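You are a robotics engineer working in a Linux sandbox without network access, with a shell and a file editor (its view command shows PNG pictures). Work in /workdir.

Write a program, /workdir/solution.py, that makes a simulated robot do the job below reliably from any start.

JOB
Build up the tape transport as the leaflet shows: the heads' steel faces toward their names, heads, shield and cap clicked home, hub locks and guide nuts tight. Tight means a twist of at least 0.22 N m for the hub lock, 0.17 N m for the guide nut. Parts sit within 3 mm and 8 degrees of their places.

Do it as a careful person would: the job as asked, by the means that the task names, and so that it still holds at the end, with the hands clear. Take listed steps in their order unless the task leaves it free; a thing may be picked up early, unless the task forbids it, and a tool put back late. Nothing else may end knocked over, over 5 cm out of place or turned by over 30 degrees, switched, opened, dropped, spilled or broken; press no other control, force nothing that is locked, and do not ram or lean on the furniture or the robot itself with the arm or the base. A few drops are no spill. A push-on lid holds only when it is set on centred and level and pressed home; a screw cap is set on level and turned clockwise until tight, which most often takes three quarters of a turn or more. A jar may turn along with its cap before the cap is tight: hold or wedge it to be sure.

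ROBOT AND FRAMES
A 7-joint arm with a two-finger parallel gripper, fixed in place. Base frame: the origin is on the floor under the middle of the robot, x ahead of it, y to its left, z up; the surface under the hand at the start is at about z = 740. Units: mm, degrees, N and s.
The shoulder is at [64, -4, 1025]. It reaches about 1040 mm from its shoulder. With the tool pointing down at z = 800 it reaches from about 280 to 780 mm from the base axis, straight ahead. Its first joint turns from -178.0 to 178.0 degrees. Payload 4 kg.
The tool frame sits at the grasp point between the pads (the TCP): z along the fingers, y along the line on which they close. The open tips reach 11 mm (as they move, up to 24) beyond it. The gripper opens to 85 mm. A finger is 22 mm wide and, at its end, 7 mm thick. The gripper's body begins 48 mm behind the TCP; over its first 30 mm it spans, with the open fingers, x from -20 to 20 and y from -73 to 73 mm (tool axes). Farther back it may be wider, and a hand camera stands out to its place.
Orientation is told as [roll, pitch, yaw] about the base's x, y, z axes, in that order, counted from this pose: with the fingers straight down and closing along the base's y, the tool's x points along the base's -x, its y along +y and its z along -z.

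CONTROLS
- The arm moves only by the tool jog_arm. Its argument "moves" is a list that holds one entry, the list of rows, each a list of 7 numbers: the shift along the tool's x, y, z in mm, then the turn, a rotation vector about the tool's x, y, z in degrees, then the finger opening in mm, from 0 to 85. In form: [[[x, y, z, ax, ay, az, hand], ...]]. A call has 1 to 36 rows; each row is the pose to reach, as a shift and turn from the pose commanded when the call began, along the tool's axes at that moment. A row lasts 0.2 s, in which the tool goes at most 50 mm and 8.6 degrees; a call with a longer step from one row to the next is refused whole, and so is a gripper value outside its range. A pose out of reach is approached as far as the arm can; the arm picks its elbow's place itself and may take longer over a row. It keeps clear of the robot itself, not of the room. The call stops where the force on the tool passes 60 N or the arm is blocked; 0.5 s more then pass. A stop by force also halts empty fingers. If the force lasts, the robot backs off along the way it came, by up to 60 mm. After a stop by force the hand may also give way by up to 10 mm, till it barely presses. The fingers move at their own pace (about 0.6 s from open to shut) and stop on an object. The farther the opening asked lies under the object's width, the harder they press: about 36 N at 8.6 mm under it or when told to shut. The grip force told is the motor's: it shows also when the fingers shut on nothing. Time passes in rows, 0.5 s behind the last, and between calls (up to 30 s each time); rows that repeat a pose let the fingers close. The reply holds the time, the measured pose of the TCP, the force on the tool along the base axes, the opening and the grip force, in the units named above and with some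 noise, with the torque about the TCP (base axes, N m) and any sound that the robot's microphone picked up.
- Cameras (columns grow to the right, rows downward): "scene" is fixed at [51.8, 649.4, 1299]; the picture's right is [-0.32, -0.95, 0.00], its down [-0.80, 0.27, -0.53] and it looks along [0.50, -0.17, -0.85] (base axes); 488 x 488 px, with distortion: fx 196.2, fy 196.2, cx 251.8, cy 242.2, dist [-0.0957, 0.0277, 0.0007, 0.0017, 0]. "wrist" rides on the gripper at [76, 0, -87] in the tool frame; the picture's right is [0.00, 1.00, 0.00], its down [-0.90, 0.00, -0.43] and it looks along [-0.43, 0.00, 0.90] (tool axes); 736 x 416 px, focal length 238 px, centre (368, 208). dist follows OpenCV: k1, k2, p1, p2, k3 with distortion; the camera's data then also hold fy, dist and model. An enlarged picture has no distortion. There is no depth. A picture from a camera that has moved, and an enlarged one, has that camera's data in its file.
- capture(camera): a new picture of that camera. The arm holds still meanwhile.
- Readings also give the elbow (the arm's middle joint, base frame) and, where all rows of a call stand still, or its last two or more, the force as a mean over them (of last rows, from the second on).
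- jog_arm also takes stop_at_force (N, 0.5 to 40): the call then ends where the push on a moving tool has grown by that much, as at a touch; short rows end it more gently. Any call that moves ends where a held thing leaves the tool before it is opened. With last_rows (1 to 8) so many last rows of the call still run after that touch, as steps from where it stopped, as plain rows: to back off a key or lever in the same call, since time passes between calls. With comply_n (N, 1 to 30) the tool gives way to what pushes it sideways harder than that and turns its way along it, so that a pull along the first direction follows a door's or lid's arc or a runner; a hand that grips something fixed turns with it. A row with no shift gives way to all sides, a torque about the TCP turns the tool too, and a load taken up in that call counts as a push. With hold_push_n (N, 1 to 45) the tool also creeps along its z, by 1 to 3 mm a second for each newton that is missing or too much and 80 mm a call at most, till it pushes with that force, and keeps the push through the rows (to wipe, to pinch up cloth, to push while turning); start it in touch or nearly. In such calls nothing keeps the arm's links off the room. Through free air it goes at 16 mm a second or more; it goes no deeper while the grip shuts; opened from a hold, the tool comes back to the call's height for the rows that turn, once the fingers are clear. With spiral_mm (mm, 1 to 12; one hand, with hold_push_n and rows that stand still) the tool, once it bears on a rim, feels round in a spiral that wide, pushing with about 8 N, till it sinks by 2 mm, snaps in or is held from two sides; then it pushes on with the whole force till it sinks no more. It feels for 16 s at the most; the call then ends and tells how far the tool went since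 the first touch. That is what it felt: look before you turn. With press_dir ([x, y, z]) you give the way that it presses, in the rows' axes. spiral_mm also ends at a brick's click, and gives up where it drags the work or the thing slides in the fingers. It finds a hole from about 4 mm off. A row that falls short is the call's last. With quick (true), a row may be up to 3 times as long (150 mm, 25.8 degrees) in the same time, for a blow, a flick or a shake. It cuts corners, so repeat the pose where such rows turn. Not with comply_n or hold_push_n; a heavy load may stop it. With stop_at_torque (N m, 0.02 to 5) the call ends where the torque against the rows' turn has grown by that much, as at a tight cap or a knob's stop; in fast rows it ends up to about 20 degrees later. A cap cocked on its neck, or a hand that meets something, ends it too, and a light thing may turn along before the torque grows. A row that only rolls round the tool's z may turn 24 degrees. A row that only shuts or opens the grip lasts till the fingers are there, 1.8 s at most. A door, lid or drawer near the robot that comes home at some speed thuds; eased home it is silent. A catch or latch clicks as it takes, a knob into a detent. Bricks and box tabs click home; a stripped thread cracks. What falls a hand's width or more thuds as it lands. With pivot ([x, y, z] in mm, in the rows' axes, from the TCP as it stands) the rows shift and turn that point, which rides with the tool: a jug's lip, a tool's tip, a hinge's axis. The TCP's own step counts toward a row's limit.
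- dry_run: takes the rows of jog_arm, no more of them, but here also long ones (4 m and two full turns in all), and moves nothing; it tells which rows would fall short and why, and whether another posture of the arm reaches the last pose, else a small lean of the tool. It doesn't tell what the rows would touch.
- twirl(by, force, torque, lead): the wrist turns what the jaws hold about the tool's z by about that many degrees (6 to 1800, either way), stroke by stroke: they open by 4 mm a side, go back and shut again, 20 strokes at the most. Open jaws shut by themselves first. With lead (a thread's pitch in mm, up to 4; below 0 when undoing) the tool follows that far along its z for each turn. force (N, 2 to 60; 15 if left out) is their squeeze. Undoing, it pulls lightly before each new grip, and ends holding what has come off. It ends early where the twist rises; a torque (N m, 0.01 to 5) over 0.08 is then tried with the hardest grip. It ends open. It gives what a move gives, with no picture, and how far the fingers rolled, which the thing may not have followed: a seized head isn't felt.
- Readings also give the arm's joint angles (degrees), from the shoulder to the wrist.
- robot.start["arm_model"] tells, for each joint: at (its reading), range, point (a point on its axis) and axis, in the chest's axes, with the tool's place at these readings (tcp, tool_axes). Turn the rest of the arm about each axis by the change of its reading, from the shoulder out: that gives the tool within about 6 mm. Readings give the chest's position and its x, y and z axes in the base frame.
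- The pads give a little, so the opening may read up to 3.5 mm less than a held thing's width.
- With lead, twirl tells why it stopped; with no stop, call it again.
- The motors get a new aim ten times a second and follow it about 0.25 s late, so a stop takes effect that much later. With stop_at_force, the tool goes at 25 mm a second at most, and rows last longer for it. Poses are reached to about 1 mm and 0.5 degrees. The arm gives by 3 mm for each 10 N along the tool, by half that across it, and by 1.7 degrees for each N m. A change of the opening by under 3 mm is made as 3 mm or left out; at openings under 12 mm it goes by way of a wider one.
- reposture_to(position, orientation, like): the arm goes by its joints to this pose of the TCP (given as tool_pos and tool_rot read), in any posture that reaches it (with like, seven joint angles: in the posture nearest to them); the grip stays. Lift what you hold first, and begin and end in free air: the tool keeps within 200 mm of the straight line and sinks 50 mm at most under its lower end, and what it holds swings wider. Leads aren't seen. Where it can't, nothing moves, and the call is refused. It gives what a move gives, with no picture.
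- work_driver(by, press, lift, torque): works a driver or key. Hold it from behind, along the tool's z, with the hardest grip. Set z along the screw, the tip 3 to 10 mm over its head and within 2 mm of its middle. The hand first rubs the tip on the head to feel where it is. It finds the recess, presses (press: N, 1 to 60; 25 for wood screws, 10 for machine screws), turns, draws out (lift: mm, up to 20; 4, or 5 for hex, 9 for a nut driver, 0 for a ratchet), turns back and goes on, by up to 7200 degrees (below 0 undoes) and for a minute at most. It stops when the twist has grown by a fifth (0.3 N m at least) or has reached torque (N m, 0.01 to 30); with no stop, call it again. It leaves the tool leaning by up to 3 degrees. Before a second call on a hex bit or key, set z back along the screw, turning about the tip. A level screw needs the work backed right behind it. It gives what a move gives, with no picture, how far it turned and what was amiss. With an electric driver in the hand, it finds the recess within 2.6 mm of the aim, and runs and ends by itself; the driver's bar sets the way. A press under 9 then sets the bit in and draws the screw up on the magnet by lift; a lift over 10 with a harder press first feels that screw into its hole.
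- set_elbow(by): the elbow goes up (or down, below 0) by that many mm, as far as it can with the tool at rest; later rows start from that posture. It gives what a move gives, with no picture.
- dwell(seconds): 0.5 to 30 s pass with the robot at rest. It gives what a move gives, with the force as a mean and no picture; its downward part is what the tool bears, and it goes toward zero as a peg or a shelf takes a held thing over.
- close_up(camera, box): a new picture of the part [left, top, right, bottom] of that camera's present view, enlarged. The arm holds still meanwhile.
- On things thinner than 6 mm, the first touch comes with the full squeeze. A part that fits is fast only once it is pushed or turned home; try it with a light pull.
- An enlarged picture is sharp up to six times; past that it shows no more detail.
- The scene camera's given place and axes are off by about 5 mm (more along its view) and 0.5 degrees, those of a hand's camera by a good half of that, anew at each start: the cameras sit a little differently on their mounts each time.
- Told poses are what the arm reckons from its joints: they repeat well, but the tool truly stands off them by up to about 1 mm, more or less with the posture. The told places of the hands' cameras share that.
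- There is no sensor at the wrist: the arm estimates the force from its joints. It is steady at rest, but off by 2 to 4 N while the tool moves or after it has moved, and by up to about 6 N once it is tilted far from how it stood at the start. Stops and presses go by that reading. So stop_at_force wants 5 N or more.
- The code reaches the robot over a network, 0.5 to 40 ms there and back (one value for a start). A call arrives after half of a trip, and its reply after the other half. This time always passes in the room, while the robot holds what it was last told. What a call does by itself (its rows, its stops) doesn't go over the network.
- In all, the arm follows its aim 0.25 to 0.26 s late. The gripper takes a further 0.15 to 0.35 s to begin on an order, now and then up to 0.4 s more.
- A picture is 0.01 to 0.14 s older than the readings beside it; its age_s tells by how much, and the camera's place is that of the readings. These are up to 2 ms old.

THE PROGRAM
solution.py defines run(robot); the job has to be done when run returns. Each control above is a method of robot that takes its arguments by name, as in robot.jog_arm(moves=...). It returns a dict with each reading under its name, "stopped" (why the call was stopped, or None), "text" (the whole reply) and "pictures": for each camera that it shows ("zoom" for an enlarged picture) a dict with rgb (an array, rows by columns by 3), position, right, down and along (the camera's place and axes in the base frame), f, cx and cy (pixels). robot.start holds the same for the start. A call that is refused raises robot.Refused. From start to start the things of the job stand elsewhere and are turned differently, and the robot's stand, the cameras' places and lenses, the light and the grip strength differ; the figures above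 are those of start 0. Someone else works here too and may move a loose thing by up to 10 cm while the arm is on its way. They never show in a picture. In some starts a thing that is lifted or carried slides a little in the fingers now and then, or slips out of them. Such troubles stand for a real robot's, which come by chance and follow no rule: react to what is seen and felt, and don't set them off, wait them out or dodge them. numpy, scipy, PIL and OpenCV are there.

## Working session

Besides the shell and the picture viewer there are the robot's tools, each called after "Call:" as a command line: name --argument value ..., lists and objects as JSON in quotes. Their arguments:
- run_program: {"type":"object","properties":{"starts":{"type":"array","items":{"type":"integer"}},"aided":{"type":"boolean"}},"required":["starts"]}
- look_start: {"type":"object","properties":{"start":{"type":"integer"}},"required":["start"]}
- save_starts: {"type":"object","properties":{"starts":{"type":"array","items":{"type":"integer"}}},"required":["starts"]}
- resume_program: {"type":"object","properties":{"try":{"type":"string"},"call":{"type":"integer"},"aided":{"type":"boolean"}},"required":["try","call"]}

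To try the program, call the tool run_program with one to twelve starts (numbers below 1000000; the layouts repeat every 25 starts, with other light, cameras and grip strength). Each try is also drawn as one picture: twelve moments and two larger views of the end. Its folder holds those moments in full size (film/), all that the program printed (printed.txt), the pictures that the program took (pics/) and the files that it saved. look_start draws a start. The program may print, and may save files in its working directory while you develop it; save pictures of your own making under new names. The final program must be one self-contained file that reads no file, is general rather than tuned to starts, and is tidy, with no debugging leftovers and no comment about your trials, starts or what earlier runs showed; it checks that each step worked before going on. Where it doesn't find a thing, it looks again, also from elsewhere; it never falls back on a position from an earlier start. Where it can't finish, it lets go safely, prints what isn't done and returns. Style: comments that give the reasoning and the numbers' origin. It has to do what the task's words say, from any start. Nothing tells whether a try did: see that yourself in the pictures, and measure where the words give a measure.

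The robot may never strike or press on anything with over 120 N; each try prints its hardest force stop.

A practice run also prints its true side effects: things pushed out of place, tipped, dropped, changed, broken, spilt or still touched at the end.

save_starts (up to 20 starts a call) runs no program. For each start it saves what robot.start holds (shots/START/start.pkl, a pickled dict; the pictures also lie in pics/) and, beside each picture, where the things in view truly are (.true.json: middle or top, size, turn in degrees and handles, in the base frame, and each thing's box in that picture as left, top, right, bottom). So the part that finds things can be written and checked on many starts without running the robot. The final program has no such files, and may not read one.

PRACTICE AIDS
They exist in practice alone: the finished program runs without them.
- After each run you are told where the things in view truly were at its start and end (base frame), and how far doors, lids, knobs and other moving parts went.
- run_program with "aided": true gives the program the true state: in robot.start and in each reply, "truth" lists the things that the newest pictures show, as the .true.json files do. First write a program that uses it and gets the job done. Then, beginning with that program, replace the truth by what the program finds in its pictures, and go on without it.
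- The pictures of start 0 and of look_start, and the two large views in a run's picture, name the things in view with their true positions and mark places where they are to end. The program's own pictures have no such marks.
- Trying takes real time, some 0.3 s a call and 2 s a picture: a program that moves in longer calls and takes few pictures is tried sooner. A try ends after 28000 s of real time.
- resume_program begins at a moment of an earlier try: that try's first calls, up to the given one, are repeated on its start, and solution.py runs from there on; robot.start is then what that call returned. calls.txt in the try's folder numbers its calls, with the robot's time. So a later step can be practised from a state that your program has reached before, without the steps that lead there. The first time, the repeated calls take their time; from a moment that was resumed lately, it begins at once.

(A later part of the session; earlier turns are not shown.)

Call:
run_program --starts '[54,56,57,59,60,61,62,63,51,53,66,68]'

```text
start 54: the program ran to its end; ended at 3534 s after 1391 calls; force stops 0; side effects: none; picture: runs/053_start54/film.png
truly, at the start (base frame, mm): transport deck middle [495.0, 340.0, 794.0], turned -45.0 degrees; reel table middle [382.0, 587.0, 758.0], turned -45.0 degrees; hub adaptor middle [274.0, 687.0, 763.0], turned 154.0 degrees; guide flange middle [318.0, 491.0, 752.0], turned 140.0 degrees; guide flange middle [252.0, 472.0, 752.0], turned -161.0 degrees; guide sleeve middle [184.0, 576.0, 756.0], turned 21.0 degrees; reel table middle [742.0, 226.0, 758.0], turned -45.0 degrees; hub adaptor middle [922.0, 160.0, 760.0], turned -9.0 degrees; guide flange middle [596.0, -8.0, 749.0], turned -128.0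 degrees; guide flange middle [819.0, -14.0, 744.0], turned 146.0 degrees; guide sleeve middle [728.0, -2.0, 756.0], turned -30.0 degrees; pinch roller middle [817.0, 104.0, 756.0], turned -118.0 degrees; hub lock middle [157.0, 631.0, 755.0], turned 20.0 degrees; guide nut middle [284.0, 566.0, 754.0], turned -63.0 degrees; hub lock middle [673.0, 113.0, 756.0], turned 8.0 degrees; guide nut middle [768.0, 81.0, 754.0], turned -125.0 degrees
truly, at the end (base frame, mm): transport deck middle [495.0, 340.0, 794.0], turned -45.0 degrees; reel table middle [471.0, 457.0, 801.0], turned -60.0 degrees; hub adaptor middle [471.0, 457.0, 812.0], turned 123.0 degrees; guide flange middle [355.0, 409.0, 796.0], turned 156.0 degrees; guide flange middle [355.0, 409.0, 820.0], turned -145.0 degrees; guide sleeve middle [355.0, 409.0, 808.0], turned 3.0 degrees; reel table middle [612.0, 316.0, 801.0], turned -30.0 degrees; hub adaptor middle [612.0, 316.0, 812.0], turned -24.0 degrees; guide flange middle [598.0, 174.0, 764.0], turned -137.0 degrees; guide flange middle [565.0, 201.0, 796.0], turned -101.0 degrees; guide sleeve middle [565.0, 200.0, 808.0], turned 67.0 degrees; pinch roller middle [817.0, 104.0, 756.0], turned -118.0 degrees; hub lock middle [471.0, 458.0, 839.0], turned -71.0 degrees; guide nut middle [284.0, 565.0, 754.0], turned -63.0 degrees; hub lock middle [613.0, 317.0, 839.0], turned 24.0 degrees; guide nut middle [768.0, 81.0, 754.0], turned -125.0 degrees
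Setback: the hub adaptor slipped out
Setback: the erase head slipped out
Setback: the erase head slipped out
Setback: the erase head slipped out
Setback: the erase head slipped out
Setback: the record head slipped out
Setback: the record head had to be pushed free
Setback: the record head had to be pushed free
Setback: the record head slipped out
Setback: the record head slipped out
Setback: the play head slipped out
Setback: the shield slipped out
Setback: the shield is not on its seat
Setback: the guide flange slipped out
Setback: the guide flange is not on its seat
Setback: the guide flange slipped out
Setback: the guide flange is not on its seat
Setback: the guide flange slipped out
Setback: the guide flange is not on its seat
Setback: the guide flange slipped out
Setback: the guide flange slipped out
Setback: the guide flange did not go home
Setback: the guide flange did not go home
Setback: the guide flange did not go home
Setback: the guide flange did not go home
Setback: the guide flange did not go home
Setback: the guide flange did not go home
Setback: the guide sleeve slipped out
Setback: the guide sleeve did not go home
Setback: the guide sleeve did not go home
Setback: the guide sleeve did not go home
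Setback: the guide flange is out of the fingers' reach
Setback: the guide flange is out of the fingers' reach
Setback: the guide flange is out of the fingers' reach
Setback: the guide flange is out of the fingers' reach
Setback: the guide flange is out of the fingers' reach
Not fitted: guide flange, guide nut, guide nut, pinch roller, cap

start 56: the program ran to its end; ended at 2378 s after 867 calls; force stops 0; side effects: none; picture: runs/053_start56/film.png
truly, at the start (base frame, mm): transport deck middle [495.0, 269.0, 794.0], turned -45.0 degrees; reel table middle [382.0, 516.0, 758.0], turned -45.0 degrees; hub adaptor middle [300.0, 630.0, 763.0], turned 83.0 degrees; guide flange middle [334.0, 440.0, 752.0], turned -45.0 degrees; guide flange middle [284.0, 489.0, 752.0], turned -45.0 degrees; guide sleeve middle [268.0, 424.0, 756.0], turned -45.0 degrees; reel table middle [742.0, 156.0, 758.0], turned -45.0 degrees; hub adaptor middle [889.0, 42.0, 763.0], turned -42.0 degrees; guide flange middle [520.0, -3.0, 749.0], turned -52.0 degrees; guide flange middle [864.0, 181.0, 744.0], turned -180.0 degrees; guide sleeve middle [824.0, -51.0, 750.0], turned 52.0 degrees; pinch roller middle [749.0, 22.0, 756.0], turned 37.0 degrees; hub lock middle [203.0, 545.0, 756.0], turned 132.0 degrees; guide nut middle [161.0, 567.0, 752.0], turned 49.0 degrees; hub lock middle [798.0, -133.0, 748.0], turned 20.0 degrees; guide nut middle [703.0, 65.0, 754.0], turned -142.0 degrees
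truly, at the end (base frame, mm): transport deck middle [496.0, 269.0, 794.0], turned -45.0 degrees; reel table middle [448.0, 432.0, 799.0], turned -51.0 degrees; hub adaptor middle [301.0, 630.0, 763.0], turned 83.0 degrees; guide flange middle [334.0, 440.0, 752.0], turned -45.0 degrees; guide flange middle [284.0, 490.0, 752.0], turned -45.0 degrees; guide sleeve middle [268.0, 424.0, 756.0], turned -45.0 degrees; reel table middle [472.0, 387.0, 818.0], turned -150.0 degrees; hub adaptor middle [889.0, 42.0, 763.0], turned -42.0 degrees; guide flange middle [515.0, -8.0, 744.0], turned -58.0 degrees; guide flange middle [864.0, 181.0, 744.0], turned -180.0 degrees; guide sleeve middle [824.0, -51.0, 750.0], turned 52.0 degrees; pinch roller middle [749.0, 22.0, 756.0], turned 37.0 degrees; hub lock middle [203.0, 545.0, 756.0], turned 132.0 degrees; guide nut middle [160.0, 567.0, 751.0], turned 45.0 degrees; hub lock middle [798.0, -133.0, 748.0], turned 20.0 degrees; guide nut middle [703.0, 65.0, 754.0], turned -142.0 degrees
Setback: the pictures of the deck did not agree
Setback: the reel table slipped out
Setback: the reel table is not on its seat
Setback: the reel table is not where it was
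Setback: the reel table is not where it was
Setback: the reel table did not go home
Setback: the reel table did not go home
Setback: the reel table did not go home
Setback: the reel table did not go home
Setback: the reel table did not go home
Setback: the reel table did not go home
Setback: the reel table did not go home
Setback: the reel table did not go home
Setback: the reel table slipped out
Setback: the reel table did not go home
Setback: the reel table slipped out
Setback: the reel table did not go home
Setback: the reel table did not go home
Setback: the reel table did not go home
Setback: the reel table did not go home
Setback: the reel table did not go home
Not fitted: reel table, reel table, hub adaptor, hub adaptor, hub lock, hub lock, erase head, record head, play head, shield, guide flange, guide flange, guide sleeve, guide sleeve, guide flange, guide flange, guide nut, guide nut, pinch roller, cap

start 57: the program did not end by itself; ended at 698 s after 252 calls; force stops 0; side effects: none; picture: runs/053_start57/film.png
truly, at the start (base frame, mm): transport deck middle [424.0, 410.0, 794.0], turned -45.0 degrees; reel table middle [311.0, 658.0, 758.0], turned -45.0 degrees; hub adaptor middle [225.0, 770.0, 763.0], turned 6.0 degrees; guide flange middle [108.0, 764.0, 744.0], turned -126.0 degrees; guide flange middle [213.0, 631.0, 752.0], turned -45.0 degrees; guide sleeve middle [180.0, 559.0, 756.0], turned -87.0 degrees; reel table middle [672.0, 297.0, 758.0], turned -45.0 degrees; hub adaptor middle [839.0, 218.0, 762.0], turned -143.0 degrees; guide flange middle [757.0, 374.0, 744.0], turned 67.0 degrees; guide flange middle [743.0, 236.0, 752.0], turned -135.0 degrees; guide sleeve middle [784.0, 109.0, 748.0],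 turned -108.0 degrees; pinch roller middle [747.0, 33.0, 748.0], turned -80.0 degrees; hub lock middle [189.0, 677.0, 756.0], turned 138.0 degrees; guide nut middle [126.0, 658.0, 754.0], turned -20.0 degrees; hub lock middle [694.0, 168.0, 756.0], turned 104.0 degrees; guide nut middle [671.0, 57.0, 754.0], turned -156.0 degrees
truly, at the end (base frame, mm): transport deck middle [424.0, 410.0, 794.0], turned -45.0 degrees; reel table middle [400.0, 528.0, 801.0], turned -60.0 degrees; hub adaptor middle [400.0, 528.0, 812.0], turned -10.0 degrees; guide flange middle [108.0, 764.0, 744.0], turned -126.0 degrees; guide flange middle [213.0, 631.0, 752.0], turned -45.0 degrees; guide sleeve middle [180.0, 559.0, 756.0], turned -87.0 degrees; reel table middle [542.0, 387.0, 801.0], turned -30.0 degrees; hub adaptor middle [542.0, 387.0, 812.0], turned -93.0 degrees; guide flange middle [743.0, 236.0, 752.0], turned -135.0 degrees; guide sleeve middle [784.0, 109.0, 748.0], turned -108.0 degrees; pinch roller middle [747.0, 33.0, 748.0], turned -80.0 degrees; hub lock middle [400.0, 528.0, 839.0], turned 124.0 degrees; guide nut middle [126.0, 658.0, 754.0], turned -20.0 degrees; hub lock middle [542.0, 386.0, 839.0], turned 134.0 degrees; black erase head middle [373.0, 429.0, 806.0], turned 97.0 degrees; red record head middle [284.0, 300.0, 753.0], turned -167.0 degrees
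Setback: the hub adaptor slipped out
Setback: the erase head slipped out
Setback: the erase head is not on its seat

start 59: the program ran to its end; ended at 2350 s after 839 calls; force stops 0; side effects: none; picture: runs/053_start59/film.png
truly, at the start (base frame, mm): transport deck middle [423.0, 417.0, 794.0], turned 53.0 degrees; reel table middle [320.0, 684.0, 758.0], turned 106.0 degrees; hub adaptor middle [193.0, 776.0, 763.0], turned -45.0 degrees; guide flange middle [213.0, 593.0, 752.0], turned 139.0 degrees; guide flange middle [173.0, 626.0, 752.0], turned 120.0 degrees; guide sleeve middle [19.0, 727.0, 750.0], turned -136.0 degrees; reel table middle [636.0, 332.0, 758.0], turned -45.0 degrees; hub adaptor middle [844.0, 260.0, 755.0], turned 131.0 degrees; guide flange middle [611.0, 40.0, 751.0], turned -16.0 degrees; guide flange middle [708.0, 133.0, 750.0], turned -143.0 degrees; guide sleeve middle [611.0, 248.0, 756.0], turned -65.0 degrees; pinch roller middle [648.0, 203.0, 756.0], turned -168.0 degrees; hub lock middle [84.0, 725.0, 756.0], turned -23.0 degrees; guide nut middle [109.0, 639.0, 754.0], turned -15.0 degrees; hub lock middle [692.0, 277.0, 756.0], turned -28.0 degrees; guide nut middle [703.0, 54.0, 746.0], turned 122.0 degrees
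truly, at the end (base frame, mm): transport deck middle [423.0, 417.0, 794.0], turned 53.0 degrees; reel table middle [310.0, 377.0, 801.0], turned 144.0 degrees; hub adaptor middle [311.0, 377.0, 812.0], turned -134.0 degrees; guide flange middle [552.0, 506.0, 796.0], turned 116.0 degrees; guide flange middle [552.0, 506.0, 820.0], turned 134.0 degrees; reel table middle [430.0, 537.0, 801.0], turned -22.0 degrees; hub adaptor middle [430.0, 537.0, 812.0], turned 139.0 degrees; guide flange middle [375.0, 269.0, 796.0], turned 63.0 degrees; guide flange middle [375.0, 269.0, 820.0], turned -135.0 degrees; guide sleeve middle [374.0, 269.0, 808.0], turned -69.0 degrees; pinch roller middle [548.0, 427.0, 801.0], turned -174.0 degrees; hub lock middle [430.0, 537.0, 839.0], turned -90.0 degrees; guide nut middle [552.0, 506.0, 836.0], turned -92.0 degrees; hub lock middle [310.0, 377.0, 839.0], turned -21.0 degrees; guide nut middle [375.0, 269.0, 836.0], turned 155.0 degrees; head shield middle [441.0, 391.0, 828.0], turned 53.0 degrees
Setback: the reel table has moved
Setback: the reel table is not where it was
Setback: the hub adaptor slipped out
Setback: the erase head slipped out
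Setback: the erase head is not where it was
Setback: the erase head slipped out
Setback: the play head slipped out
Setback: the play head slipped out
Setback: the guide sleeve slipped out
Setback: the guide sleeve is not where it was
Setback: the guide sleeve is not where it was
Setback: the guide flange slipped out
Setback: the guide flange is not on its seat
Setback: the guide flange is not where it was
Setback: the guide flange is not where it was
Setback: the guide nut slipped out
All parts are fitted.

start 60: the program ran to its end; ended at 1982 s after 543 calls; force stops 0; side effects: tr record on the floor; picture: runs/053_start60/film.png
truly, at the start (base frame, mm): transport deck middle [389.0, 375.0, 794.0], turned -45.0 degrees; reel table middle [276.0, 622.0, 758.0], turned -45.0 degrees; hub adaptor middle [193.0, 705.0, 763.0], turned -45.0 degrees; guide flange middle [183.0, 489.0, 752.0], turned 52.0 degrees; guide flange middle [218.0, 570.0, 752.0], turned -41.0 degrees; guide sleeve middle [25.0, 605.0, 756.0], turned -154.0 degrees; reel table middle [690.0, 315.0, 756.0], turned 54.0 degrees; hub adaptor middle [774.0, 216.0, 762.0], turned 14.0 degrees; guide flange middle [563.0, 180.0, 752.0], turned 155.0 degrees; guide flange middle [668.0, -20.0, 744.0], turned -144.0 degrees; guide sleeve middle [549.0, 114.0, 756.0], turned -24.0 degrees; pinch roller middle [821.0, 117.0, 748.0], turned 19.0 degrees; hub lock middle [93.0, 653.0, 756.0], turned -125.0 degrees; guide nut middle [141.0, 561.0, 754.0], turned 49.0 degrees; hub lock middle [629.0, 239.0, 756.0], turned 52.0 degrees; guide nut middle [625.0, 140.0, 754.0], turned -66.0 degrees
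truly, at the end (base frame, mm): transport deck middle [389.0, 375.0, 794.0], turned -45.0 degrees; reel table middle [365.0, 492.0, 801.0], turned -60.0 degrees; hub adaptor middle [365.0, 492.0, 812.0], turned -60.0 degrees; guide flange middle [183.0, 489.0, 752.0], turned 52.0 degrees; guide flange middle [218.0, 570.0, 752.0], turned -41.0 degrees; guide sleeve middle [25.0, 605.0, 756.0], turned -154.0 degrees; reel table middle [507.0, 351.0, 801.0], turned 68.0 degrees; hub adaptor middle [506.0, 350.0, 812.0], turned 64.0 degrees; guide flange middle [563.0, 180.0, 752.0], turned 155.0 degrees; guide flange middle [668.0, -20.0, 744.0], turned -144.0 degrees; guide sleeve middle [549.0, 114.0, 756.0], turned -24.0 degrees; pinch roller middle [821.0, 117.0, 748.0], turned 19.0 degrees; hub lock middle [365.0, 492.0, 839.0], turned -82.0 degrees; guide nut middle [141.0, 561.0, 754.0], turned 49.0 degrees; hub lock middle [506.0, 351.0, 839.0], turned 73.0 degrees; guide nut middle [625.0, 140.0, 754.0], turned -66.0 degrees
Setback: the hub adaptor slipped out
Setback: the hub lock slipped out
Setback: the erase head slipped out
Setback: the record head slipped out
Setback: the record head is not where it was
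Setback: the record head is not where it was
Setback: no record head was found
Setback: no record head was found
Setback: no record head was found
Setback: no record head was found
Not fitted: record head, play head, shield, guide flange, guide flange, guide sleeve, guide sleeve, guide flange, guide flange, guide nut, guide nut, pinch roller, cap

start 61: the program ran to its end; ended at 2383 s after 1055 calls; force stops 0; side effects: none; picture: runs/053_start61/film.png
truly, at the start (base frame, mm): transport deck middle [416.0, 344.0, 794.0], turned 44.0 degrees; reel table middle [310.0, 644.0, 758.0], turned -43.0 degrees; hub adaptor middle [193.0, 705.0, 763.0], turned -45.0 degrees; guide flange middle [221.0, 524.0, 752.0], turned 111.0 degrees; guide flange middle [161.0, 605.0, 752.0], turned 23.0 degrees; guide sleeve middle [23.0, 588.0, 756.0], turned 30.0 degrees; reel table middle [636.0, 262.0, 758.0], turned -45.0 degrees; hub adaptor middle [774.0, 113.0, 761.0], turned -139.0 degrees; guide flange middle [635.0, -55.0, 744.0], turned 123.0 degrees; guide flange middle [689.0, 179.0, 752.0], turned -9.0 degrees; guide sleeve middle [633.0, 120.0, 756.0], turned 10.0 degrees; pinch roller middle [590.0, 171.0, 756.0], turned 6.0 degrees; hub lock middle [121.0, 738.0, 754.0], turned -133.0 degrees; guide nut middle [103.0, 624.0, 754.0], turned -134.0 degrees; hub lock middle [730.0, 21.0, 748.0], turned 157.0 degrees; guide nut middle [674.0, -10.0, 746.0], turned -10.0 degrees
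truly, at the end (base frame, mm): transport deck middle [417.0, 345.0, 794.0], turned 44.0 degrees; reel table middle [300.0, 322.0, 801.0], turned -56.0 degrees; hub adaptor middle [300.0, 322.0, 812.0], turned -151.0 degrees; guide flange middle [346.0, 206.0, 796.0], turned 66.0 degrees; guide flange middle [558.0, 412.0, 820.0], turned -7.0 degrees; guide sleeve middle [558.0, 412.0, 808.0], turned -108.0 degrees; reel table middle [443.0, 461.0, 801.0], turned -31.0 degrees; hub adaptor middle [443.0, 461.0, 812.0], turned -98.0 degrees; guide flange middle [346.0, 205.0, 820.0], turned 156.0 degrees; guide flange middle [558.0, 412.0, 796.0], turned 20.0 degrees; guide sleeve middle [346.0, 205.0, 808.0], turned 24.0 degrees; pinch roller middle [541.0, 335.0, 801.0], turned -9.0 degrees; hub lock middle [300.0, 323.0, 835.0], turned -150.0 degrees; guide nut middle [558.0, 412.0, 836.0], turned 136.0 degrees; hub lock middle [443.0, 462.0, 839.0], turned -159.0 degrees; guide nut middle [346.0, 206.0, 836.0], turned 20.0 degrees
Setback: the reel table slipped out
Setback: the hub lock slipped out
Setback: the erase head slipped out
Setback: the fingers met something
Setback: the record head slipped out
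Setback: the record head slipped out
Setback: the play head slipped out
Setback: the play head slipped out
Setback: the play head slipped out
Setback: the play head slipped out
Setback: the play head slipped out
Setback: the play head is not on its seat
Setback: the play head is not where it was
Setback: the play head slipped out
Setback: the play head slipped out
Setback: the play head slipped out
Setback: the guide sleeve slipped out
Setback: the guide flange slipped out
Setback: the cap slipped out
All parts are fitted.

start 62: the program ran to its end; ended at 1526 s after 493 calls; force stops 0; side effects: none; picture: runs/053_start62/film.png
truly, at the start (base frame, mm): transport deck middle [528.0, 83.0, 791.0], turned 178.0 degrees; reel table middle [585.0, 395.0, 758.0], turned -90.0 degrees; hub adaptor middle [590.0, 540.0, 763.0], turned -43.0 degrees; guide flange middle [464.0, 370.0, 752.0], turned 39.0 degrees; guide flange middle [365.0, 587.0, 750.0], turned -35.0 degrees; guide sleeve middle [458.0, 430.0, 756.0], turned 84.0 degrees; reel table middle [585.0, -115.0, 758.0], turned -90.0 degrees; hub adaptor middle [646.0, -302.0, 761.0], turned -129.0 degrees; guide flange middle [715.0, -87.0, 744.0], turned -149.0 degrees; guide flange middle [506.0, -352.0, 744.0], turned -53.0 degrees; guide sleeve middle [592.0, -207.0, 756.0], turned -160.0 degrees; pinch roller middle [425.0, -347.0, 748.0], turned -146.0 degrees; hub lock middle [501.0, 488.0, 756.0], turned -140.0 degrees; guide nut middle [421.0, 469.0, 754.0], turned -162.0 degrees; hub lock middle [435.0, -193.0, 756.0], turned 17.0 degrees; guide nut middle [543.0, -200.0, 754.0], turned 98.0 degrees
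truly, at the end (base frame, mm): transport deck middle [528.0, 83.0, 791.0], turned 178.0 degrees; reel table middle [426.0, 20.0, 800.0], turned -117.0 degrees; hub adaptor middle [427.0, 20.0, 811.0], turned -15.0 degrees; guide flange middle [464.0, 370.0, 752.0], turned 39.0 degrees; hub adaptor middle [627.0, 14.0, 806.0], turned -83.0 degrees; guide flange middle [506.0, -352.0, 744.0], turned -53.0 degrees; guide sleeve middle [592.0, -207.0, 756.0], turned -160.0 degrees; pinch roller middle [425.0, -347.0, 748.0], turned -146.0 degrees; hub lock middle [516.0, 9.0, 793.0], turned 111.0 degrees; guide nut middle [543.0, -200.0, 754.0], turned 98.0 degrees; black erase head middle [457.0, 560.0, 758.0], turned -45.0 degrees; red record head middle [594.0, 303.0, 758.0], turned -80.0 degrees; head shield middle [329.0, -174.0, 754.0], turned -88.0 degrees; roller cap middle [457.0, -92.0, 754.0], turned -71.0 degrees; yellow duster middle [829.0, -283.0, 760.0], its own corners [[888.0, -175.0, 741.0], [835.0, -255.0, 741.0], [778.0, -396.0, 741.0], [814.0, -303.0, 777.0]], 19% lying open
Setback: the reel table slipped out
Setback: the hub lock slipped out
Setback: the hub lock slipped out
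Setback: the hub lock is not on its seat
Setback: the hub lock is not where it was
Setback: no hub lock was found
Setback: no hub lock was found
Setback: no hub lock was found
Setback: no hub lock was found
Not fitted: hub lock, erase head, record head, play head, shield, guide flange, guide flange, guide sleeve, guide sleeve, guide flange, guide flange, guide nut, guide nut, pinch roller, cap

start 63: the program ran to its end; ended at 2768 s after 963 calls; force stops 0; side effects: none; picture: runs/053_start63/film.png
truly, at the start (base frame, mm): transport deck middle [520.0, 366.0, 794.0], turned -42.0 degrees; reel table middle [382.0, 587.0, 758.0], turned -45.0 degrees; hub adaptor middle [307.0, 688.0, 763.0], turned -102.0 degrees; guide flange middle [307.0, 467.0, 752.0], turned -150.0 degrees; guide flange middle [272.0, 579.0, 752.0], turned -71.0 degrees; guide sleeve middle [133.0, 598.0, 756.0], turned 152.0 degrees; reel table middle [794.0, 265.0, 758.0], turned 43.0 degrees; hub adaptor middle [825.0, 144.0, 763.0], turned -45.0 degrees; guide flange middle [657.0, 127.0, 752.0], turned -174.0 degrees; guide flange middle [914.0, 63.0, 744.0], turned 56.0 degrees; guide sleeve middle [891.0, 178.0, 752.0], turned 137.0 degrees; pinch roller middle [761.0, -24.0, 755.0], turned -178.0 degrees; hub lock middle [113.0, 553.0, 756.0], turned -57.0 degrees; guide nut middle [199.0, 647.0, 754.0], turned -165.0 degrees; hub lock middle [736.0, 178.0, 756.0], turned -15.0 degrees; guide nut middle [822.0, -40.0, 746.0], turned -16.0 degrees
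truly, at the end (base frame, mm): transport deck middle [521.0, 367.0, 794.0], turned -42.0 degrees; reel table middle [491.0, 482.0, 801.0], turned -57.0 degrees; hub adaptor middle [490.0, 482.0, 812.0], turned -136.0 degrees; guide flange middle [377.0, 428.0, 820.0], turned 72.0 degrees; guide flange middle [378.0, 428.0, 796.0], turned -173.0 degrees; guide sleeve middle [378.0, 428.0, 808.0], turned -26.0 degrees; reel table middle [639.0, 348.0, 801.0], turned 52.0 degrees; hub adaptor middle [639.0, 349.0, 812.0], turned -27.0 degrees; guide flange middle [598.0, 231.0, 796.0], turned -15.0 degrees; guide flange middle [598.0, 230.0, 820.0], turned 31.0 degrees; pinch roller middle [519.0, 242.0, 801.0], turned -42.0 degrees; hub lock middle [490.0, 483.0, 839.0], turned 172.0 degrees; guide nut middle [377.0, 428.0, 836.0], turned 144.0 degrees; hub lock middle [639.0, 349.0, 839.0], turned -1.0 degrees; guide nut middle [597.0, 230.0, 836.0], turned -12.0 degrees; black erase head middle [461.0, 379.0, 804.0], turned -41.0 degrees
Setback: the reel table slipped out
Setback: the reel table is not on its seat
Setback: the reel table is not where it was
Setback: the reel table is not where it was
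Setback: the hub adaptor slipped out
Setback: the hub lock slipped out
Setback: the hub lock is not on its seat
Setback: the hub lock is not where it was
Setback: the erase head slipped out
Setback: the guide flange slipped out
Setback: the guide flange is not on its seat
Setback: the guide flange is not where it was
Setback: the guide flange is not where it was
Setback: the guide flange slipped out
Setback: the guide flange is not on its seat
Setback: the guide flange is not where it was
Setback: the guide flange slipped out
Setback: the guide flange is not on its seat
Setback: the guide flange is not where it was
Setback: the guide flange slipped out
Setback: the guide sleeve slipped out
Setback: the guide sleeve is not on its seat
Setback: the guide sleeve slipped out
Setback: the guide sleeve is not on its seat
Setback: the guide sleeve is not where it was
Setback: the guide sleeve slipped out
Setback: the guide flange slipped out
Setback: the guide flange is not on its seat
Setback: the guide flange is not where it was
Setback: the guide flange slipped out
Setback: the guide nut slipped out
Setback: the guide nut is not on its seat
Setback: the guide nut is not where it was
Setback: the pinch roller slipped out
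Setback: the pinch roller is not on its seat
Setback: the pinch roller is not where it was
All parts are fitted.

start 51: the program ran to its end; ended at 1473 s after 442 calls; force stops 0; side effects: none; picture: runs/053_start51/film.png
truly, at the start (base frame, mm): transport deck middle [490.0, 40.0, 794.0], turned -90.0 degrees; reel table middle [585.0, 295.0, 758.0], turned -90.0 degrees; hub adaptor middle [555.0, 491.0, 761.0], turned -99.0 degrees; guide flange middle [497.0, 275.0, 752.0], turned -90.0 degrees; guide flange middle [459.0, 370.0, 752.0], turned 44.0 degrees; guide sleeve middle [439.0, 310.0, 756.0], turned -90.0 degrees; reel table middle [585.0, -215.0, 758.0], turned -90.0 degrees; hub adaptor middle [585.0, -332.0, 763.0], turned -90.0 degrees; guide flange middle [450.0, -182.0, 752.0], turned 138.0 degrees; guide flange middle [423.0, -451.0, 744.0], turned -46.0 degrees; guide sleeve middle [573.0, -421.0, 750.0], turned -175.0 degrees; pinch roller middle [439.0, -240.0, 756.0], turned -20.0 degrees; hub lock middle [346.0, 479.0, 756.0], turned 153.0 degrees; guide nut middle [458.0, 479.0, 754.0], turned -93.0 degrees; hub lock middle [506.0, -246.0, 756.0], turned 88.0 degrees; guide nut middle [657.0, -329.0, 750.0], turned -76.0 degrees
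truly, at the end (base frame, mm): transport deck middle [490.0, 40.0, 794.0], turned -90.0 degrees; reel table middle [556.0, 140.0, 801.0], turned -105.0 degrees; hub adaptor middle [715.0, 346.0, 755.0], turned -147.0 degrees; guide flange middle [497.0, 275.0, 752.0], turned -90.0 degrees; guide flange middle [459.0, 370.0, 752.0], turned 44.0 degrees; guide sleeve middle [439.0, 310.0, 756.0], turned -90.0 degrees; reel table middle [556.0, -60.0, 801.0], turned -75.0 degrees; hub adaptor middle [556.0, 140.0, 812.0], turned -39.0 degrees; guide flange middle [450.0, -182.0, 752.0], turned 138.0 degrees; guide flange middle [423.0, -451.0, 744.0], turned -46.0 degrees; guide sleeve middle [573.0, -421.0, 750.0], turned -175.0 degrees; pinch roller middle [439.0, -240.0, 756.0], turned -20.0 degrees; hub lock middle [346.0, 479.0, 756.0], turned 153.0 degrees; guide nut middle [458.0, 479.0, 754.0], turned -93.0 degrees; hub lock middle [506.0, -246.0, 756.0], turned 88.0 degrees; guide nut middle [657.0, -329.0, 750.0], turned -76.0 degrees
Setback: the hub adaptor slipped out
Setback: the hub adaptor slipped out
Setback: the hub adaptor is not where it was
Setback: no hub adaptor was found
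Setback: no hub adaptor was found
Setback: the hub adaptor is not where it was
Setback: no hub adaptor was found
Setback: no hub adaptor was found
Not fitted: hub adaptor, hub lock, hub lock, erase head, record head, play head, shield, guide flange, guide flange, guide sleeve, guide sleeve, guide flange, guide flange, guide nut, guide nut, pinch roller, cap

start 53: the program ran to its end; ended at 2150 s after 764 calls; force stops 0; side effects: none; picture: runs/053_start53/film.png
truly, at the start (base frame, mm): transport deck middle [424.0, 410.0, 794.0], turned -45.0 degrees; reel table middle [327.0, 670.0, 758.0], turned 44.0 degrees; hub adaptor middle [220.0, 802.0, 763.0], turned 73.0 degrees; guide flange middle [233.0, 532.0, 752.0], turned -96.0 degrees; guide flange middle [213.0, 631.0, 752.0], turned -45.0 degrees; guide sleeve middle [197.0, 565.0, 756.0], turned -45.0 degrees; reel table middle [672.0, 297.0, 758.0], turned -45.0 degrees; hub adaptor middle [743.0, 190.0, 763.0], turned 62.0 degrees; guide flange middle [593.0, 218.0, 752.0], turned -166.0 degrees; guide flange middle [848.0, 228.0, 748.0], turned 59.0 degrees; guide sleeve middle [617.0, 142.0, 756.0], turned 90.0 degrees; pinch roller middle [665.0, 108.0, 756.0], turned -118.0 degrees; hub lock middle [261.0, 726.0, 756.0], turned 34.0 degrees; guide nut middle [41.0, 643.0, 754.0], turned 28.0 degrees; hub lock middle [774.0, 52.0, 748.0], turned 5.0 degrees; guide nut middle [834.0, 149.0, 746.0], turned 105.0 degrees
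truly, at the end (base frame, mm): transport deck middle [425.0, 410.0, 794.0], turned -45.0 degrees; reel table middle [400.0, 527.0, 801.0], turned 28.0 degrees; hub adaptor middle [400.0, 527.0, 812.0], turned 26.0 degrees; guide flange middle [285.0, 480.0, 796.0], turned -157.0 degrees; guide flange middle [285.0, 480.0, 820.0], turned -81.0 degrees; guide sleeve middle [285.0, 480.0, 808.0], turned -60.0 degrees; reel table middle [542.0, 386.0, 801.0], turned -30.0 degrees; hub adaptor middle [541.0, 386.0, 812.0], turned 92.0 degrees; guide flange middle [494.0, 271.0, 796.0], turned -151.0 degrees; guide flange middle [494.0, 270.0, 820.0], turned 93.0 degrees; pinch roller middle [416.0, 286.0, 801.0], turned -7.0 degrees; hub lock middle [400.0, 528.0, 839.0], turned 0.0 degrees; guide nut middle [284.0, 480.0, 836.0], turned 73.0 degrees; hub lock middle [542.0, 386.0, 839.0], turned 47.0 degrees; guide nut middle [494.0, 270.0, 836.0], turned 76.0 degrees; black erase head middle [366.0, 425.0, 804.0], turned -45.0 degrees
Setback: the hub adaptor slipped out
Setback: the hub adaptor is not on its seat
Setback: the hub adaptor is not where it was
Setback: the hub lock slipped out
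Setback: the erase head slipped out
Setback: the erase head slipped out
Setback: the record head slipped out
Setback: the guide flange slipped out
Setback: the guide flange slipped out
Setback: the guide flange slipped out
Setback: the pinch roller slipped out
Setback: the pinch roller slipped out
Setback: the pinch roller slipped out
Setback: the pinch roller slipped out
All parts are fitted.

start 66: the program did not end by itself; ended at 56 s after 30 calls; force stops 0; side effects: none; picture: runs/053_start66/film.png
truly, at the start (base frame, mm): transport deck middle [424.0, 339.0, 794.0], turned -45.0 degrees; reel table middle [311.0, 587.0, 758.0], turned -45.0 degrees; hub adaptor middle [230.0, 688.0, 763.0], turned -69.0 degrees; guide flange middle [231.0, 490.0, 752.0], turned -140.0 degrees; guide flange middle [213.0, 560.0, 752.0], turned -45.0 degrees; guide sleeve middle [82.0, 587.0, 756.0], turned -169.0 degrees; reel table middle [672.0, 226.0, 758.0], turned -45.0 degrees; hub adaptor middle [853.0, 189.0, 755.0], turned -22.0 degrees; guide flange middle [732.0, 315.0, 744.0], turned 130.0 degrees; guide flange middle [748.0, 47.0, 752.0], turned 33.0 degrees; guide sleeve middle [790.0, 57.0, 750.0], turned -143.0 degrees; pinch roller middle [625.0, 103.0, 756.0], turned -74.0 degrees; hub lock middle [114.0, 645.0, 756.0], turned 109.0 degrees; guide nut middle [141.0, 519.0, 754.0], turned -176.0 degrees; hub lock middle [677.0, 68.0, 756.0], turned -24.0 degrees; guide nut middle [723.0, -63.0, 746.0], turned -74.0 degrees
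truly, at the end (base frame, mm): transport deck middle [424.0, 339.0, 794.0], turned -45.0 degrees; reel table middle [311.0, 587.0, 758.0], turned -45.0 degrees; hub adaptor middle [230.0, 688.0, 763.0], turned -69.0 degrees; guide flange middle [231.0, 490.0, 752.0], turned -140.0 degrees; guide flange middle [213.0, 560.0, 752.0], turned -45.0 degrees; guide sleeve middle [82.0, 587.0, 756.0], turned -169.0 degrees; reel table middle [672.0, 226.0, 758.0], turned -45.0 degrees; hub adaptor middle [853.0, 189.0, 755.0], turned -22.0 degrees; guide flange middle [732.0, 315.0, 744.0], turned 130.0 degrees; guide flange middle [748.0, 47.0, 752.0], turned 33.0 degrees; guide sleeve middle [790.0, 57.0, 750.0], turned -143.0 degrees; pinch roller middle [625.0, 103.0, 756.0], turned -74.0 degrees; hub lock middle [114.0, 645.0, 756.0], turned 109.0 degrees; guide nut middle [141.0, 519.0, 754.0], turned -176.0 degrees; hub lock middle [677.0, 68.0, 756.0], turned -24.0 degrees; black erase head middle [166.0, 606.0, 758.0], turned 14.0 degrees

start 68: the program ran to its end; ended at 2496 s after 846 calls; force stops 0; side effects: none; picture: runs/053_start68/film.png
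truly, at the start (base frame, mm): transport deck middle [400.0, 354.0, 794.0], turned 42.0 degrees; reel table middle [276.0, 622.0, 758.0], turned -45.0 degrees; hub adaptor middle [115.0, 694.0, 763.0], turned -155.0 degrees; guide flange middle [228.0, 546.0, 752.0], turned -45.0 degrees; guide flange middle [69.0, 604.0, 752.0], turned -145.0 degrees; reel table middle [636.0, 262.0, 758.0], turned -45.0 degrees; hub adaptor middle [801.0, 235.0, 759.0], turned -41.0 degrees; guide flange middle [409.0, 112.0, 750.0], turned 108.0 degrees; guide flange middle [629.0, 146.0, 752.0], turned 84.0 degrees; guide sleeve middle [743.0, 44.0, 748.0], turned -132.0 degrees; pinch roller middle [648.0, 84.0, 756.0], turned 141.0 degrees; hub lock middle [150.0, 518.0, 756.0], turned -169.0 degrees; guide nut middle [158.0, 772.0, 753.0], turned 7.0 degrees; hub lock middle [754.0, 136.0, 756.0], turned 25.0 degrees; guide nut middle [738.0, 300.0, 746.0], turned 138.0 degrees; black erase head middle [184.0, 605.0, 758.0], turned 29.0 degrees
truly, at the end (base frame, mm): transport deck middle [400.0, 354.0, 794.0], turned 43.0 degrees; reel table middle [282.0, 335.0, 801.0], turned 146.0 degrees; hub adaptor middle [283.0, 335.0, 812.0], turned 53.0 degrees; guide flange middle [325.0, 217.0, 820.0], turned -82.0 degrees; guide flange middle [544.0, 418.0, 820.0], turned 95.0 degrees; reel table middle [429.0, 470.0, 801.0], turned -18.0 degrees; hub adaptor middle [429.0, 470.0, 812.0], turned -75.0 degrees; guide flange middle [325.0, 217.0, 796.0], turned -176.0 degrees; guide flange middle [543.0, 418.0, 796.0], turned 127.0 degrees; guide sleeve middle [325.0, 217.0, 808.0], turned -58.0 degrees; pinch roller middle [525.0, 341.0, 801.0], turned 124.0 degrees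; hub lock middle [282.0, 335.0, 839.0], turned 172.0 degrees; guide nut middle [543.0, 417.0, 836.0], turned -141.0 degrees; hub lock middle [430.0, 470.0, 839.0], turned 51.0 degrees; guide nut middle [325.0, 217.0, 836.0], turned 61.0 degrees; black erase head middle [383.0, 297.0, 803.0], turned 42.0 degrees
Setback: the reel table is not where it was
Setback: the reel table slipped out
Setback: the guide flange slipped out
Setback: the guide flange is not on its seat
Setback: the guide flange is not where it was
Setback: the guide flange slipped out
Setback: the guide sleeve slipped out
Setback: the guide sleeve is not on its seat
Setback: the guide sleeve is not where it was
Setback: the guide sleeve slipped out
Setback: the guide sleeve is not on its seat
Setback: the guide sleeve is not where it was
Setback: the guide flange slipped out
Setback: the guide flange slipped out
Setback: the guide flange is not where it was
Setback: the cap slipped out
Setback: the cap is not on its seat
Setback: the cap is not where it was
All parts are fitted.
```

```bash
cd /workdir; for s in 57 66; do echo == $s; tail -n 14 runs/053_start$s/printed.txt | cut -c1-220; done; echo; python3 dev/s.py 053_start56 | head -70 | cut -c1-200
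```

```text
== 57
Setback: the hub adaptor slipped out
Setback: the erase head slipped out
Setback: the erase head is not on its seat
== 66

053_start56 grip 38.4 ['t=123'] ['15:14:51']
deck [493.56, 266.97, 788.32, 0.07, -0.04, -44.96] mount [-0.85, 0.04, -3.59, 0.35, 0.15, 0.15] 0.31
   SETBACK the pictures of the deck did not agree t=57 call=32 F=[1.2 0.9 1.3] w=85.1 [489.3 275.1 878.3]
  deck [494.76, 268.9, 788.28, 0.06, 0.11, -44.96] mount [-0.3, -1.91, -4.09, 0.38, -0.0, 0.1] 0.72 ok
003 reetab i0.82
    TESTDROP reel table 5 11 [470.88 386.23 896.17]
   SETBACK the reel table slipped out t=152 call=78 F=[1.6 0.8 0.6] w=23.1 the held thing left the tool [470.8 386.1 884.9]
   v.14(0.3,-0.2,1.2)
   SETBACK the reel table is not on its seat t=162 call=84 F=[ 1.1 -0.2 1.9] w=85.1 [456.9 367.9 884.2]
006 reetab i0.16/0.14 MV44 up0.93
   SETBACK the reel table is not where it was t=176 call=89 F=[0.9 0.1 2.8] w=85.1 [450.2 376.8 883.6]
    search; lacking {} d007_search
008 reetab i0.11/0.08 MV20 up-0.00
   SETBACK the reel table is not where it was t=238 call=98 F=[ 0.5 -0.5 -0.5] w=85.1 [602.8 481.1 861.8]
009 reetab i0.76 L8/8 h.83 p18.0 p16.4 v.85(-0.6,0.2,16.4). PUSHED17.0F v.81(-0.7,-0.1,16.6). PUSHED17.1F v.84(-1.1,-0.2,16.1). PUSHED17.1F
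   SETBACK the reel table did not go home t=389 call=153 F=[-0.8 -0.9 -0.6] w=11.7 [471.6 386.9 931.2]
019 reetab i0.71 L1/0 h.79 p18.0 p17.6 v.85(-0.6,0.1,16.4). PUSHED16.9F v.85(-0.9,-0.3,16.3). PUSHED16.9F v.83(-0.9,-0.2,16.2). PUSHED16.8F
   SETBACK the reel table did not go home t=522 call=208 F=[ 2. -1.8 1.4] w=12.3 [471. 386.3 931.1]
029 reetab i0.69 L4/0 h.85 p18.4 p17.5 v.82(-0.3,-0.1,16.9). PUSHED16.9F v.85(-0.8,-0.1,16.5). PUSHED16.8F v.82(-0.8,-0.4,16.6). PUSHED17.0F
   SETBACK the reel table did not go home t=684 call=264 F=[ 0.2 -1.6 0.3] w=12.1 [471.4 386.8 931.9]
039 reetab i0.72 L1/0 h.82 p18.1 p17.2 v.83(-0.3,-0.0,17.2). PUSHED17.0F v.84(-0.7,-0.4,16.7). PUSHED16.9F v.83(-0.7,-0.1,16.5). PUSHED17.0F
   SETBACK the reel table did not go home t=893 call=320 F=[-0.3 1.2 2.1] w=12.1 [470.9 386.3 931.1]
049 reetab i0.73 L1/0 h.78 p17.3 p16.7 v.85(-0.6,0.1,16.6). PUSHED17.0F v.84(-0.5,-0.4,16.3). PUSHED17.1F v.83(-1.1,-0.2,16.1). PUSHED16.8F
   SETBACK the reel table did not go home t=1061 call=375 F=[-0.2 -0.5 1.6] w=11.7 [470.8 386.7 931.1]
059 reetab i0.76 L1/0 h.85 p18.8 p17.5 v.84(-0.5,-0.1,17.2). PUSHED17.1F v.84(-0.5,-0.4,16.4). PUSHED16.9F v.85(-0.9,-0.0,16.3). PUSHED17.0F
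   SETBACK the reel table did not go home t=1228 call=430 F=[ 1.2 -1.3 0.8] w=11.7 [471.7 387.1 932.2]
069 reetab i0.75 L1/0 h.82 p18.2 p17.4 v.84(-0.7,-0.2,16.5). PUSHED17.3F v.84(-0.6,-0.2,16.4). PUSHED17.3F v.85(-0.8,-0.5,16.2). PUSHED16.9F
   SETBACK the reel table did not go home t=1405 call=487 F=[ 0.9 -0.8 1.3] w=11.7 [470.7 386. 931.3]
079 reetab i0.75 L1/0 h.84 p18.4 p17.6 v.85(-0.3,-0.0,16.8). PUSHED16.8F v.84(-0.9,-0.3,16.2). PUSHED17.2F v.84(-0.5,-0.5,16.7). PUSHED17.1F
   SETBACK the reel table did not go home t=1551 call=543 F=[ 3. -1.4 1. ] w=12.1 [471.4 387.4 931.6]
089 reetab i0.71 L4/0
    TESTDROP reel table 2 10 [470.96 385.8 908.54]
   SETBACK the reel table slipped out t=1584 call=556 F=[ 1.8 -1.6 0.9] w=23.1 the held thing left the tool [471.5 386. 912.6]
   v.83(-0.9,-0.1,16.5). PUSHED16.6F v.84(-0.9,-0.1,16.0). PUSHED16.5F v.82(-0.7,-0.1,16.4). PUSHED16.7F
   SETBACK the reel table did not go home t=1674 call=594 F=[ 2.1 -0.6 0.6] w=12.3 [472.5 386.7 931.4]
097 reetab i0.70 L4/0
    TESTDROP reel table 4 10 [471.03 385.86 896.41]
   SETBACK the reel table slipped out t=1725 call=607 F=[ 1.4 -2.5 2.6] w=23.1 the held thing left the tool [471.1 385.6 884.5]
   v.83(-0.8,-0.2,16.5). PUSHED17.1F v.84(-1.1,0.0,16.2). PUSHED17.0F v.83(-0.7,-0.2,16.3). PUSHED16.7F
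   SETBACK the reel table did not go home t=1814 call=645 F=[ 1.9 -0.8 1.8] w=12.1 [471.6 386.7 931.8]
105 reetab i0.72 L4/0 h.80 p17.5 p16.4 v.85(-0.5,0.1,16.2). PUSHED16.8F v.84(-0.9,-0.2,15.8). PUSHED16.8F v.82(-0.8,-0.4,15.9). PUSHED16.9F
   SETBACK the reel table did not go home t=1976 call=700 F=[ 2.2 -2.3 1.3] w=12.3 [471.4 386.4 931.6]
115 reetab i0.70 L4/0 h.77 p17.6 p16.4 v.84(-0.4,0.1,16.9). PUSHED16.8F v.83(-1.1,-0.3,15.9). PUSHED16.9F v.84(-0.6,-0.7,16.2). PUSHED16.9F
   SETBACK the reel table did not go home t=2113 call=755 F=[ 3.1 -1.5 1.9] w=12.1 [471.6 387.1 932. ]
125 reetab i0.72 L1/0 h.84 p17.8 p17.6 v.82(-0.3,0.2,16.9). PUSHED16.9F v.83(-0.9,-0.3,16.1). PUSHED16.6F v.84(-1.1,-0.2,16.1). PUSHED16.9F
   SETBACK the reel table did not go home t=2244 call=811 F=[ 1.7 -1.4 1.1] w=11.7 [471.6 387.2 931.6]
135 reetab i0.73 L1/0 h.83(0.6,1.7) p18.5 p17.2 v.83(-0.5,-0.3,16.9). PUSHED16.8F v.84(-0.9,0.1,16.3). PUSHED16.6F v.83(-0.8,-0.3,16.2). PUSHED16.9F
   SETBACK the reel table did not go home t=2376 call=866 F=[ 0.9 -1.4 0.3] w=12.1 [471.9 386.6 931.5]
```

```bash
cd /workdir; ls runs/053_start66 runs/053_start57 | head -60; tail -3 runs/053_start66/calls.txt | cut -c1-200; tail -3 runs/053_start57/calls.txt | cut -c1-200; python3 dev/s.py 053_start66 | cut -c1-200;  python3 dev/s.py 053_start57 | tail -8 | cut -c1-200; free -m; cat dev/dbg.py | head -70
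```

```text
runs/053_start57:
calls.txt
d001_survey.jpg
d001_survey.pkl
d002_inspect.jpg
d002_inspect.pkl
d003_last.jpg
d003_last.pkl
d004_hold.jpg
d004_hold.pkl
d005_locate.jpg
d005_locate.pkl
d006_verify.jpg
d006_verify.pkl
d007_inspect.jpg
d007_inspect.pkl
d008_last.jpg
d008_last.pkl
d009_hold.jpg
d009_hold.pkl
d010_locate.jpg
d010_locate.pkl
d011_verify.jpg
d011_verify.pkl
d012_inspect.jpg
d012_inspect.pkl
d013_last.jpg
d013_last.pkl
d014_hold.jpg
d014_hold.pkl
d015_locate.jpg
d015_locate.pkl
d016_verify.jpg
d016_verify.pkl
d017_inspect.jpg
d017_inspect.pkl
d018_last.jpg
d018_last.pkl
d019_search.jpg
d019_search.pkl
d020_inspect.jpg
d020_inspect.pkl
d021_last.jpg
d021_last.pkl
d022_hold.jpg
d022_hold.pkl
d023_locate.jpg
d023_locate.pkl
d024_verify.jpg
d024_verify.pkl
d025_inspect.jpg
d025_inspect.pkl
d026_last.jpg
d026_last.pkl
d027_hold.jpg
d027_hold.pkl
d028_locate.jpg
d028_locate.pkl
d029_verify.jpg
d029_verify.pkl
28 52.9 s close_up
29 56.3 s jog_arm
30 56.4 s close_up
250 690.7 s close_up
251 697.4 s jog_arm
252 697.7 s close_up
036 erahea i0.51/0.38 MV6 up0.00 >mat h.66 p0.5
039 erahea i0.46/0.37 up-0.00
040 erahea i0.55/0.41 up0.00 L67/22 l.51/.68
    TESTDROP erase head 22 28 [373.5 417.97 891.82]
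   SETBACK the erase head slipped out t=632 call=235 F=[0.1 0.1 0.4] w=15.2 the held thing left the tool [373.2 417.6 875.1]
   v.20
   SETBACK the erase head is not on its seat t=644 call=241 F=[-1.2 0.5 0. ] w=85.2 [346.3 412.2 883.2]
043 erahea i0.49/0.43 MV12
               total        used        free      shared  buff/cache   available
Mem:            3984         396        3421          13         424        3588
Swap:              0           0           0


import pickle, time as _time, os
np.set_printoptions(precision=2,suppress=True,linewidth=200)
LOG=open('log.txt','a'); NCALL=[0]; NIM=[0]
def log(*a): print(*a,file=LOG,flush=True)
def vec(T): return np.r_[T[:3,3],Rotation.from_matrix(T[:3,:3]).as_rotvec(degrees=True)]
def pack(v): return dict(rgb=cv2.imencode('.png',v.rgb)[1],f=v.f,fy=v.fy,cx=v.centre[0],cy=v.centre[1],position=v.told[:3,3],right=v.told[:3,0],down=v.told[:3,1],along=v.told[:3,2],hand=v.covers[0][1],w=v.covers[0][0].boxes[1,2]*2)
def draw(view,items,covers=()):
    im=view.rgb[:,:,::-1].copy()
    for shape,pose in items:
        f=match_edges(shape,pose,view,0.9,covers)
        if f is None: continue
        px=view.project(f[0]); q=f[3]*np.exp(-(f[2]/np.maximum(0.6*f[4],1))**2)
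        for p,c in zip(px,q): cv2.circle(im,(int(p[0]*8),int(p[1]*8)),10,(0,255,0) if c>0.35 else (255,0,255),-1,cv2.LINE_AA,3)
    return im
def shot(tag,views,items,covers=(),**data):
    NIM[0]+=1; name=f'd{NIM[0]:03d}_{tag}'
    cv2.imwrite(name+'.jpg',np.hstack([cv2.resize(draw(v,items,covers),(736,416)) for v in views]))
    pickle.dump(dict(views=[pack(v) for v in views],**data),open(name+'.pkl','wb'))
    return name
def state(b):
    return dict(mount=b.mount,white=b.white,things=[(t.kind.name,t.pose,t.score,STEPS.index(t.seat) if t.seat in STEPS else None) for t in b.things],held=b.things.index(b.held) if b.held in b.things else None,hold=b.hold,thickness=getattr(b,'thickness',None),aim=b.arm.aim,opening=b.arm.opening)
def brief(b):
    r=b.arm.reply; return f"t={r['time']:.0f} call={NCALL[0]} F={np.array(r['force'])} w={r['grip_width']} {(r['stopped'] or '')[:75]}"
def extra(r):
    return ' | '.join(l for l in r['text'].split('\n') if not any(l.startswith(k) for k in ('time','tool_','force','torque','grip','joint','elbow','chest','mean','stopped')))[:400]
def DEBUG(tag,*a):
    if tag=='survey':
        b,views,close,wide=a; log('deck',vec(b.deck.pose),'mount',vec(b.mount),f'{edge_support(DECK.shape,b.deck.pose,close):.2f}',brief(b))
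        shot('survey',views,[(DECK.shape,b.deck.pose)],state=state(b))
    elif tag=='plan':
        th,best,found=a
        if found: (s,g,t,o),(p,seat)=found; log('  plan',f'c={best:.1f} lean {lean_of(s@g):.0f}/{lean_of(p@g):.0f} t={t} open={o}','to',seat.base.name if seat else 'mat','hold',vec(inv(g)))
    elif tag=='inspect':
        th,score,pose,views,b,rival=a; log(th.kind.name,'inspect',len(views),f'{score:.2f} rival {rival:.2f} (was {th.score:.2f})',vec(pose)[:3],'moved',(apply(pose,th.shape.middle)-th.middle),'up',pose[2,:3],shot('inspect',views,[(th.shape,pose)],state=state(b),kind=th.kind.name,pose=pose),brief(b))
    elif tag=='last':
        th,score,start,pose,view,b=a; log('  last',f'{score:.2f}/{edge_support(th.shape,pose,[view],b.covers(th)):.2f}',(pose-start)[:3,3],shot('last',[view],[(th.shape,pose)],state=state(b),kind=th.kind.name,pose=pose,known=start))
    elif tag=='down':
        tool,b=a; log('  down',vec(inv(tool)@b.arm.pose),brief(b))
    elif tag=='grip':
        t,b=a; log('  grip',t,brief(b),b.arm.reply['gripper_force'])
    elif tag=='close':
        T,b=a; log('  close',(b.arm.pose-T)[:3,3],vec(inv(T)@b.arm.pose)[3:])
    elif tag=='hold':
        th,score,known,pose,view,b=a; t=b.arm.pose; log('  hold',f'{score:.2f}',(pose-known)[:3,3]@t[:3,:3],Rotation.from_matrix(pose[:3,:3]@known[:3,:3].T).as_rotvec(degrees=True)@t[:3,:3],shot('hold',[view],[(th.shape,pose)],state=state(b),kind=th.kind.name,pose=pose,known=known),brief(b))
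    elif tag=='locate':
        base,score,pose,views,covers,b=a; log('  locate',f'{score:.2f}',vec(inv(base.pose)@pose),shot('locate',views,[(base.shape,pose)],covers,state=state(b),pose=pose))
    elif tag=='put':
        left,tool,b=a; log('  put left',f'{left:.1f}',(b.arm.pose-tool)[:3,3],brief(b),extra(b.arm.reply))
    elif tag=='screw':
        seat,b=a; log('  '+tag,vec(inv(b.seat_pose(seat))@b.arm.pose)[:3],brief(b),extra(b.arm.reply))
    elif tag=='nudge':
        th,cost,start,stroke,b=a; log('  nudge',th.kind.name,f'c={cost:.1f}','tips',apply(start,reach_of(0)*UP)-th.middle,'stroke',stroke)
    elif tag=='push':
        arm,=a; log('  push',(arm.aim-arm.pose)[:3,3],arm.reply['force'],arm.clicked,arm.width)
    elif tag=='joints':
        arm,=a; q=arm.kin.joints(arm.pose[None])[0]
        if np.abs(q-arm.reply['joint angles']).max()>45 or arm.reply['joint angles'][5]<15 or apart(arm.pose,arm.aim)[0]>4: log('  JOINTS',q,arm.reply['joint angles'],apart(arm.pose,arm.aim))
    elif tag=='setback':
        e,b=a; log('SETBACK',e,brief(b),b.arm.pose[:3,3],extra(b.arm.reply))
    elif tag=='search':
        b,views=a; log('  search; lacking',{k.name:b.lacking(k) for k in STOCK if b.lacking(k)},shot('search',views,[(t.shape,t.pose) for t in b.loose()],state=state(b)))
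    elif tag=='verify':
        th,score,home,pose,views,b,all=a; log('  verify',f'{score:.2f}',vec(inv(home)@pose),np.array(all),shot('verify',views,[(th.shape,pose)],b.covers(th),state=state(b),kind=th.kind.name,pose=pose,known=home))
    elif tag=='done':
        b,=a; log('  DONE',brief(b),b.arm.reply['gripper_force'],_time.strftime('%H:%M:%S'),{k.name:b.lacking(k) for k in STOCK if b.lacking(k)}); pickle.dump(state(b),open(f'state{NCALL[0]}.pkl','wb'))
    elif tag!='cand': log('  '+tag,*a)
class Counted:
    def __init__(self,robot): self.r=robot; self.start=robot.start; self.Refused=robot.RefusedTraceback (most recent call last):
  File "/workdir/dev/s.py", line 34, in <module>
    print(d[-11:],'grip',gf,re.findall(r't=\d+',last),re.findall(r'\d\d:\d\d:\d\d',last)); print('\n'.join(x for x in out if x.strip()))
                         ^^
NameError: name 'gf' is not defined
```

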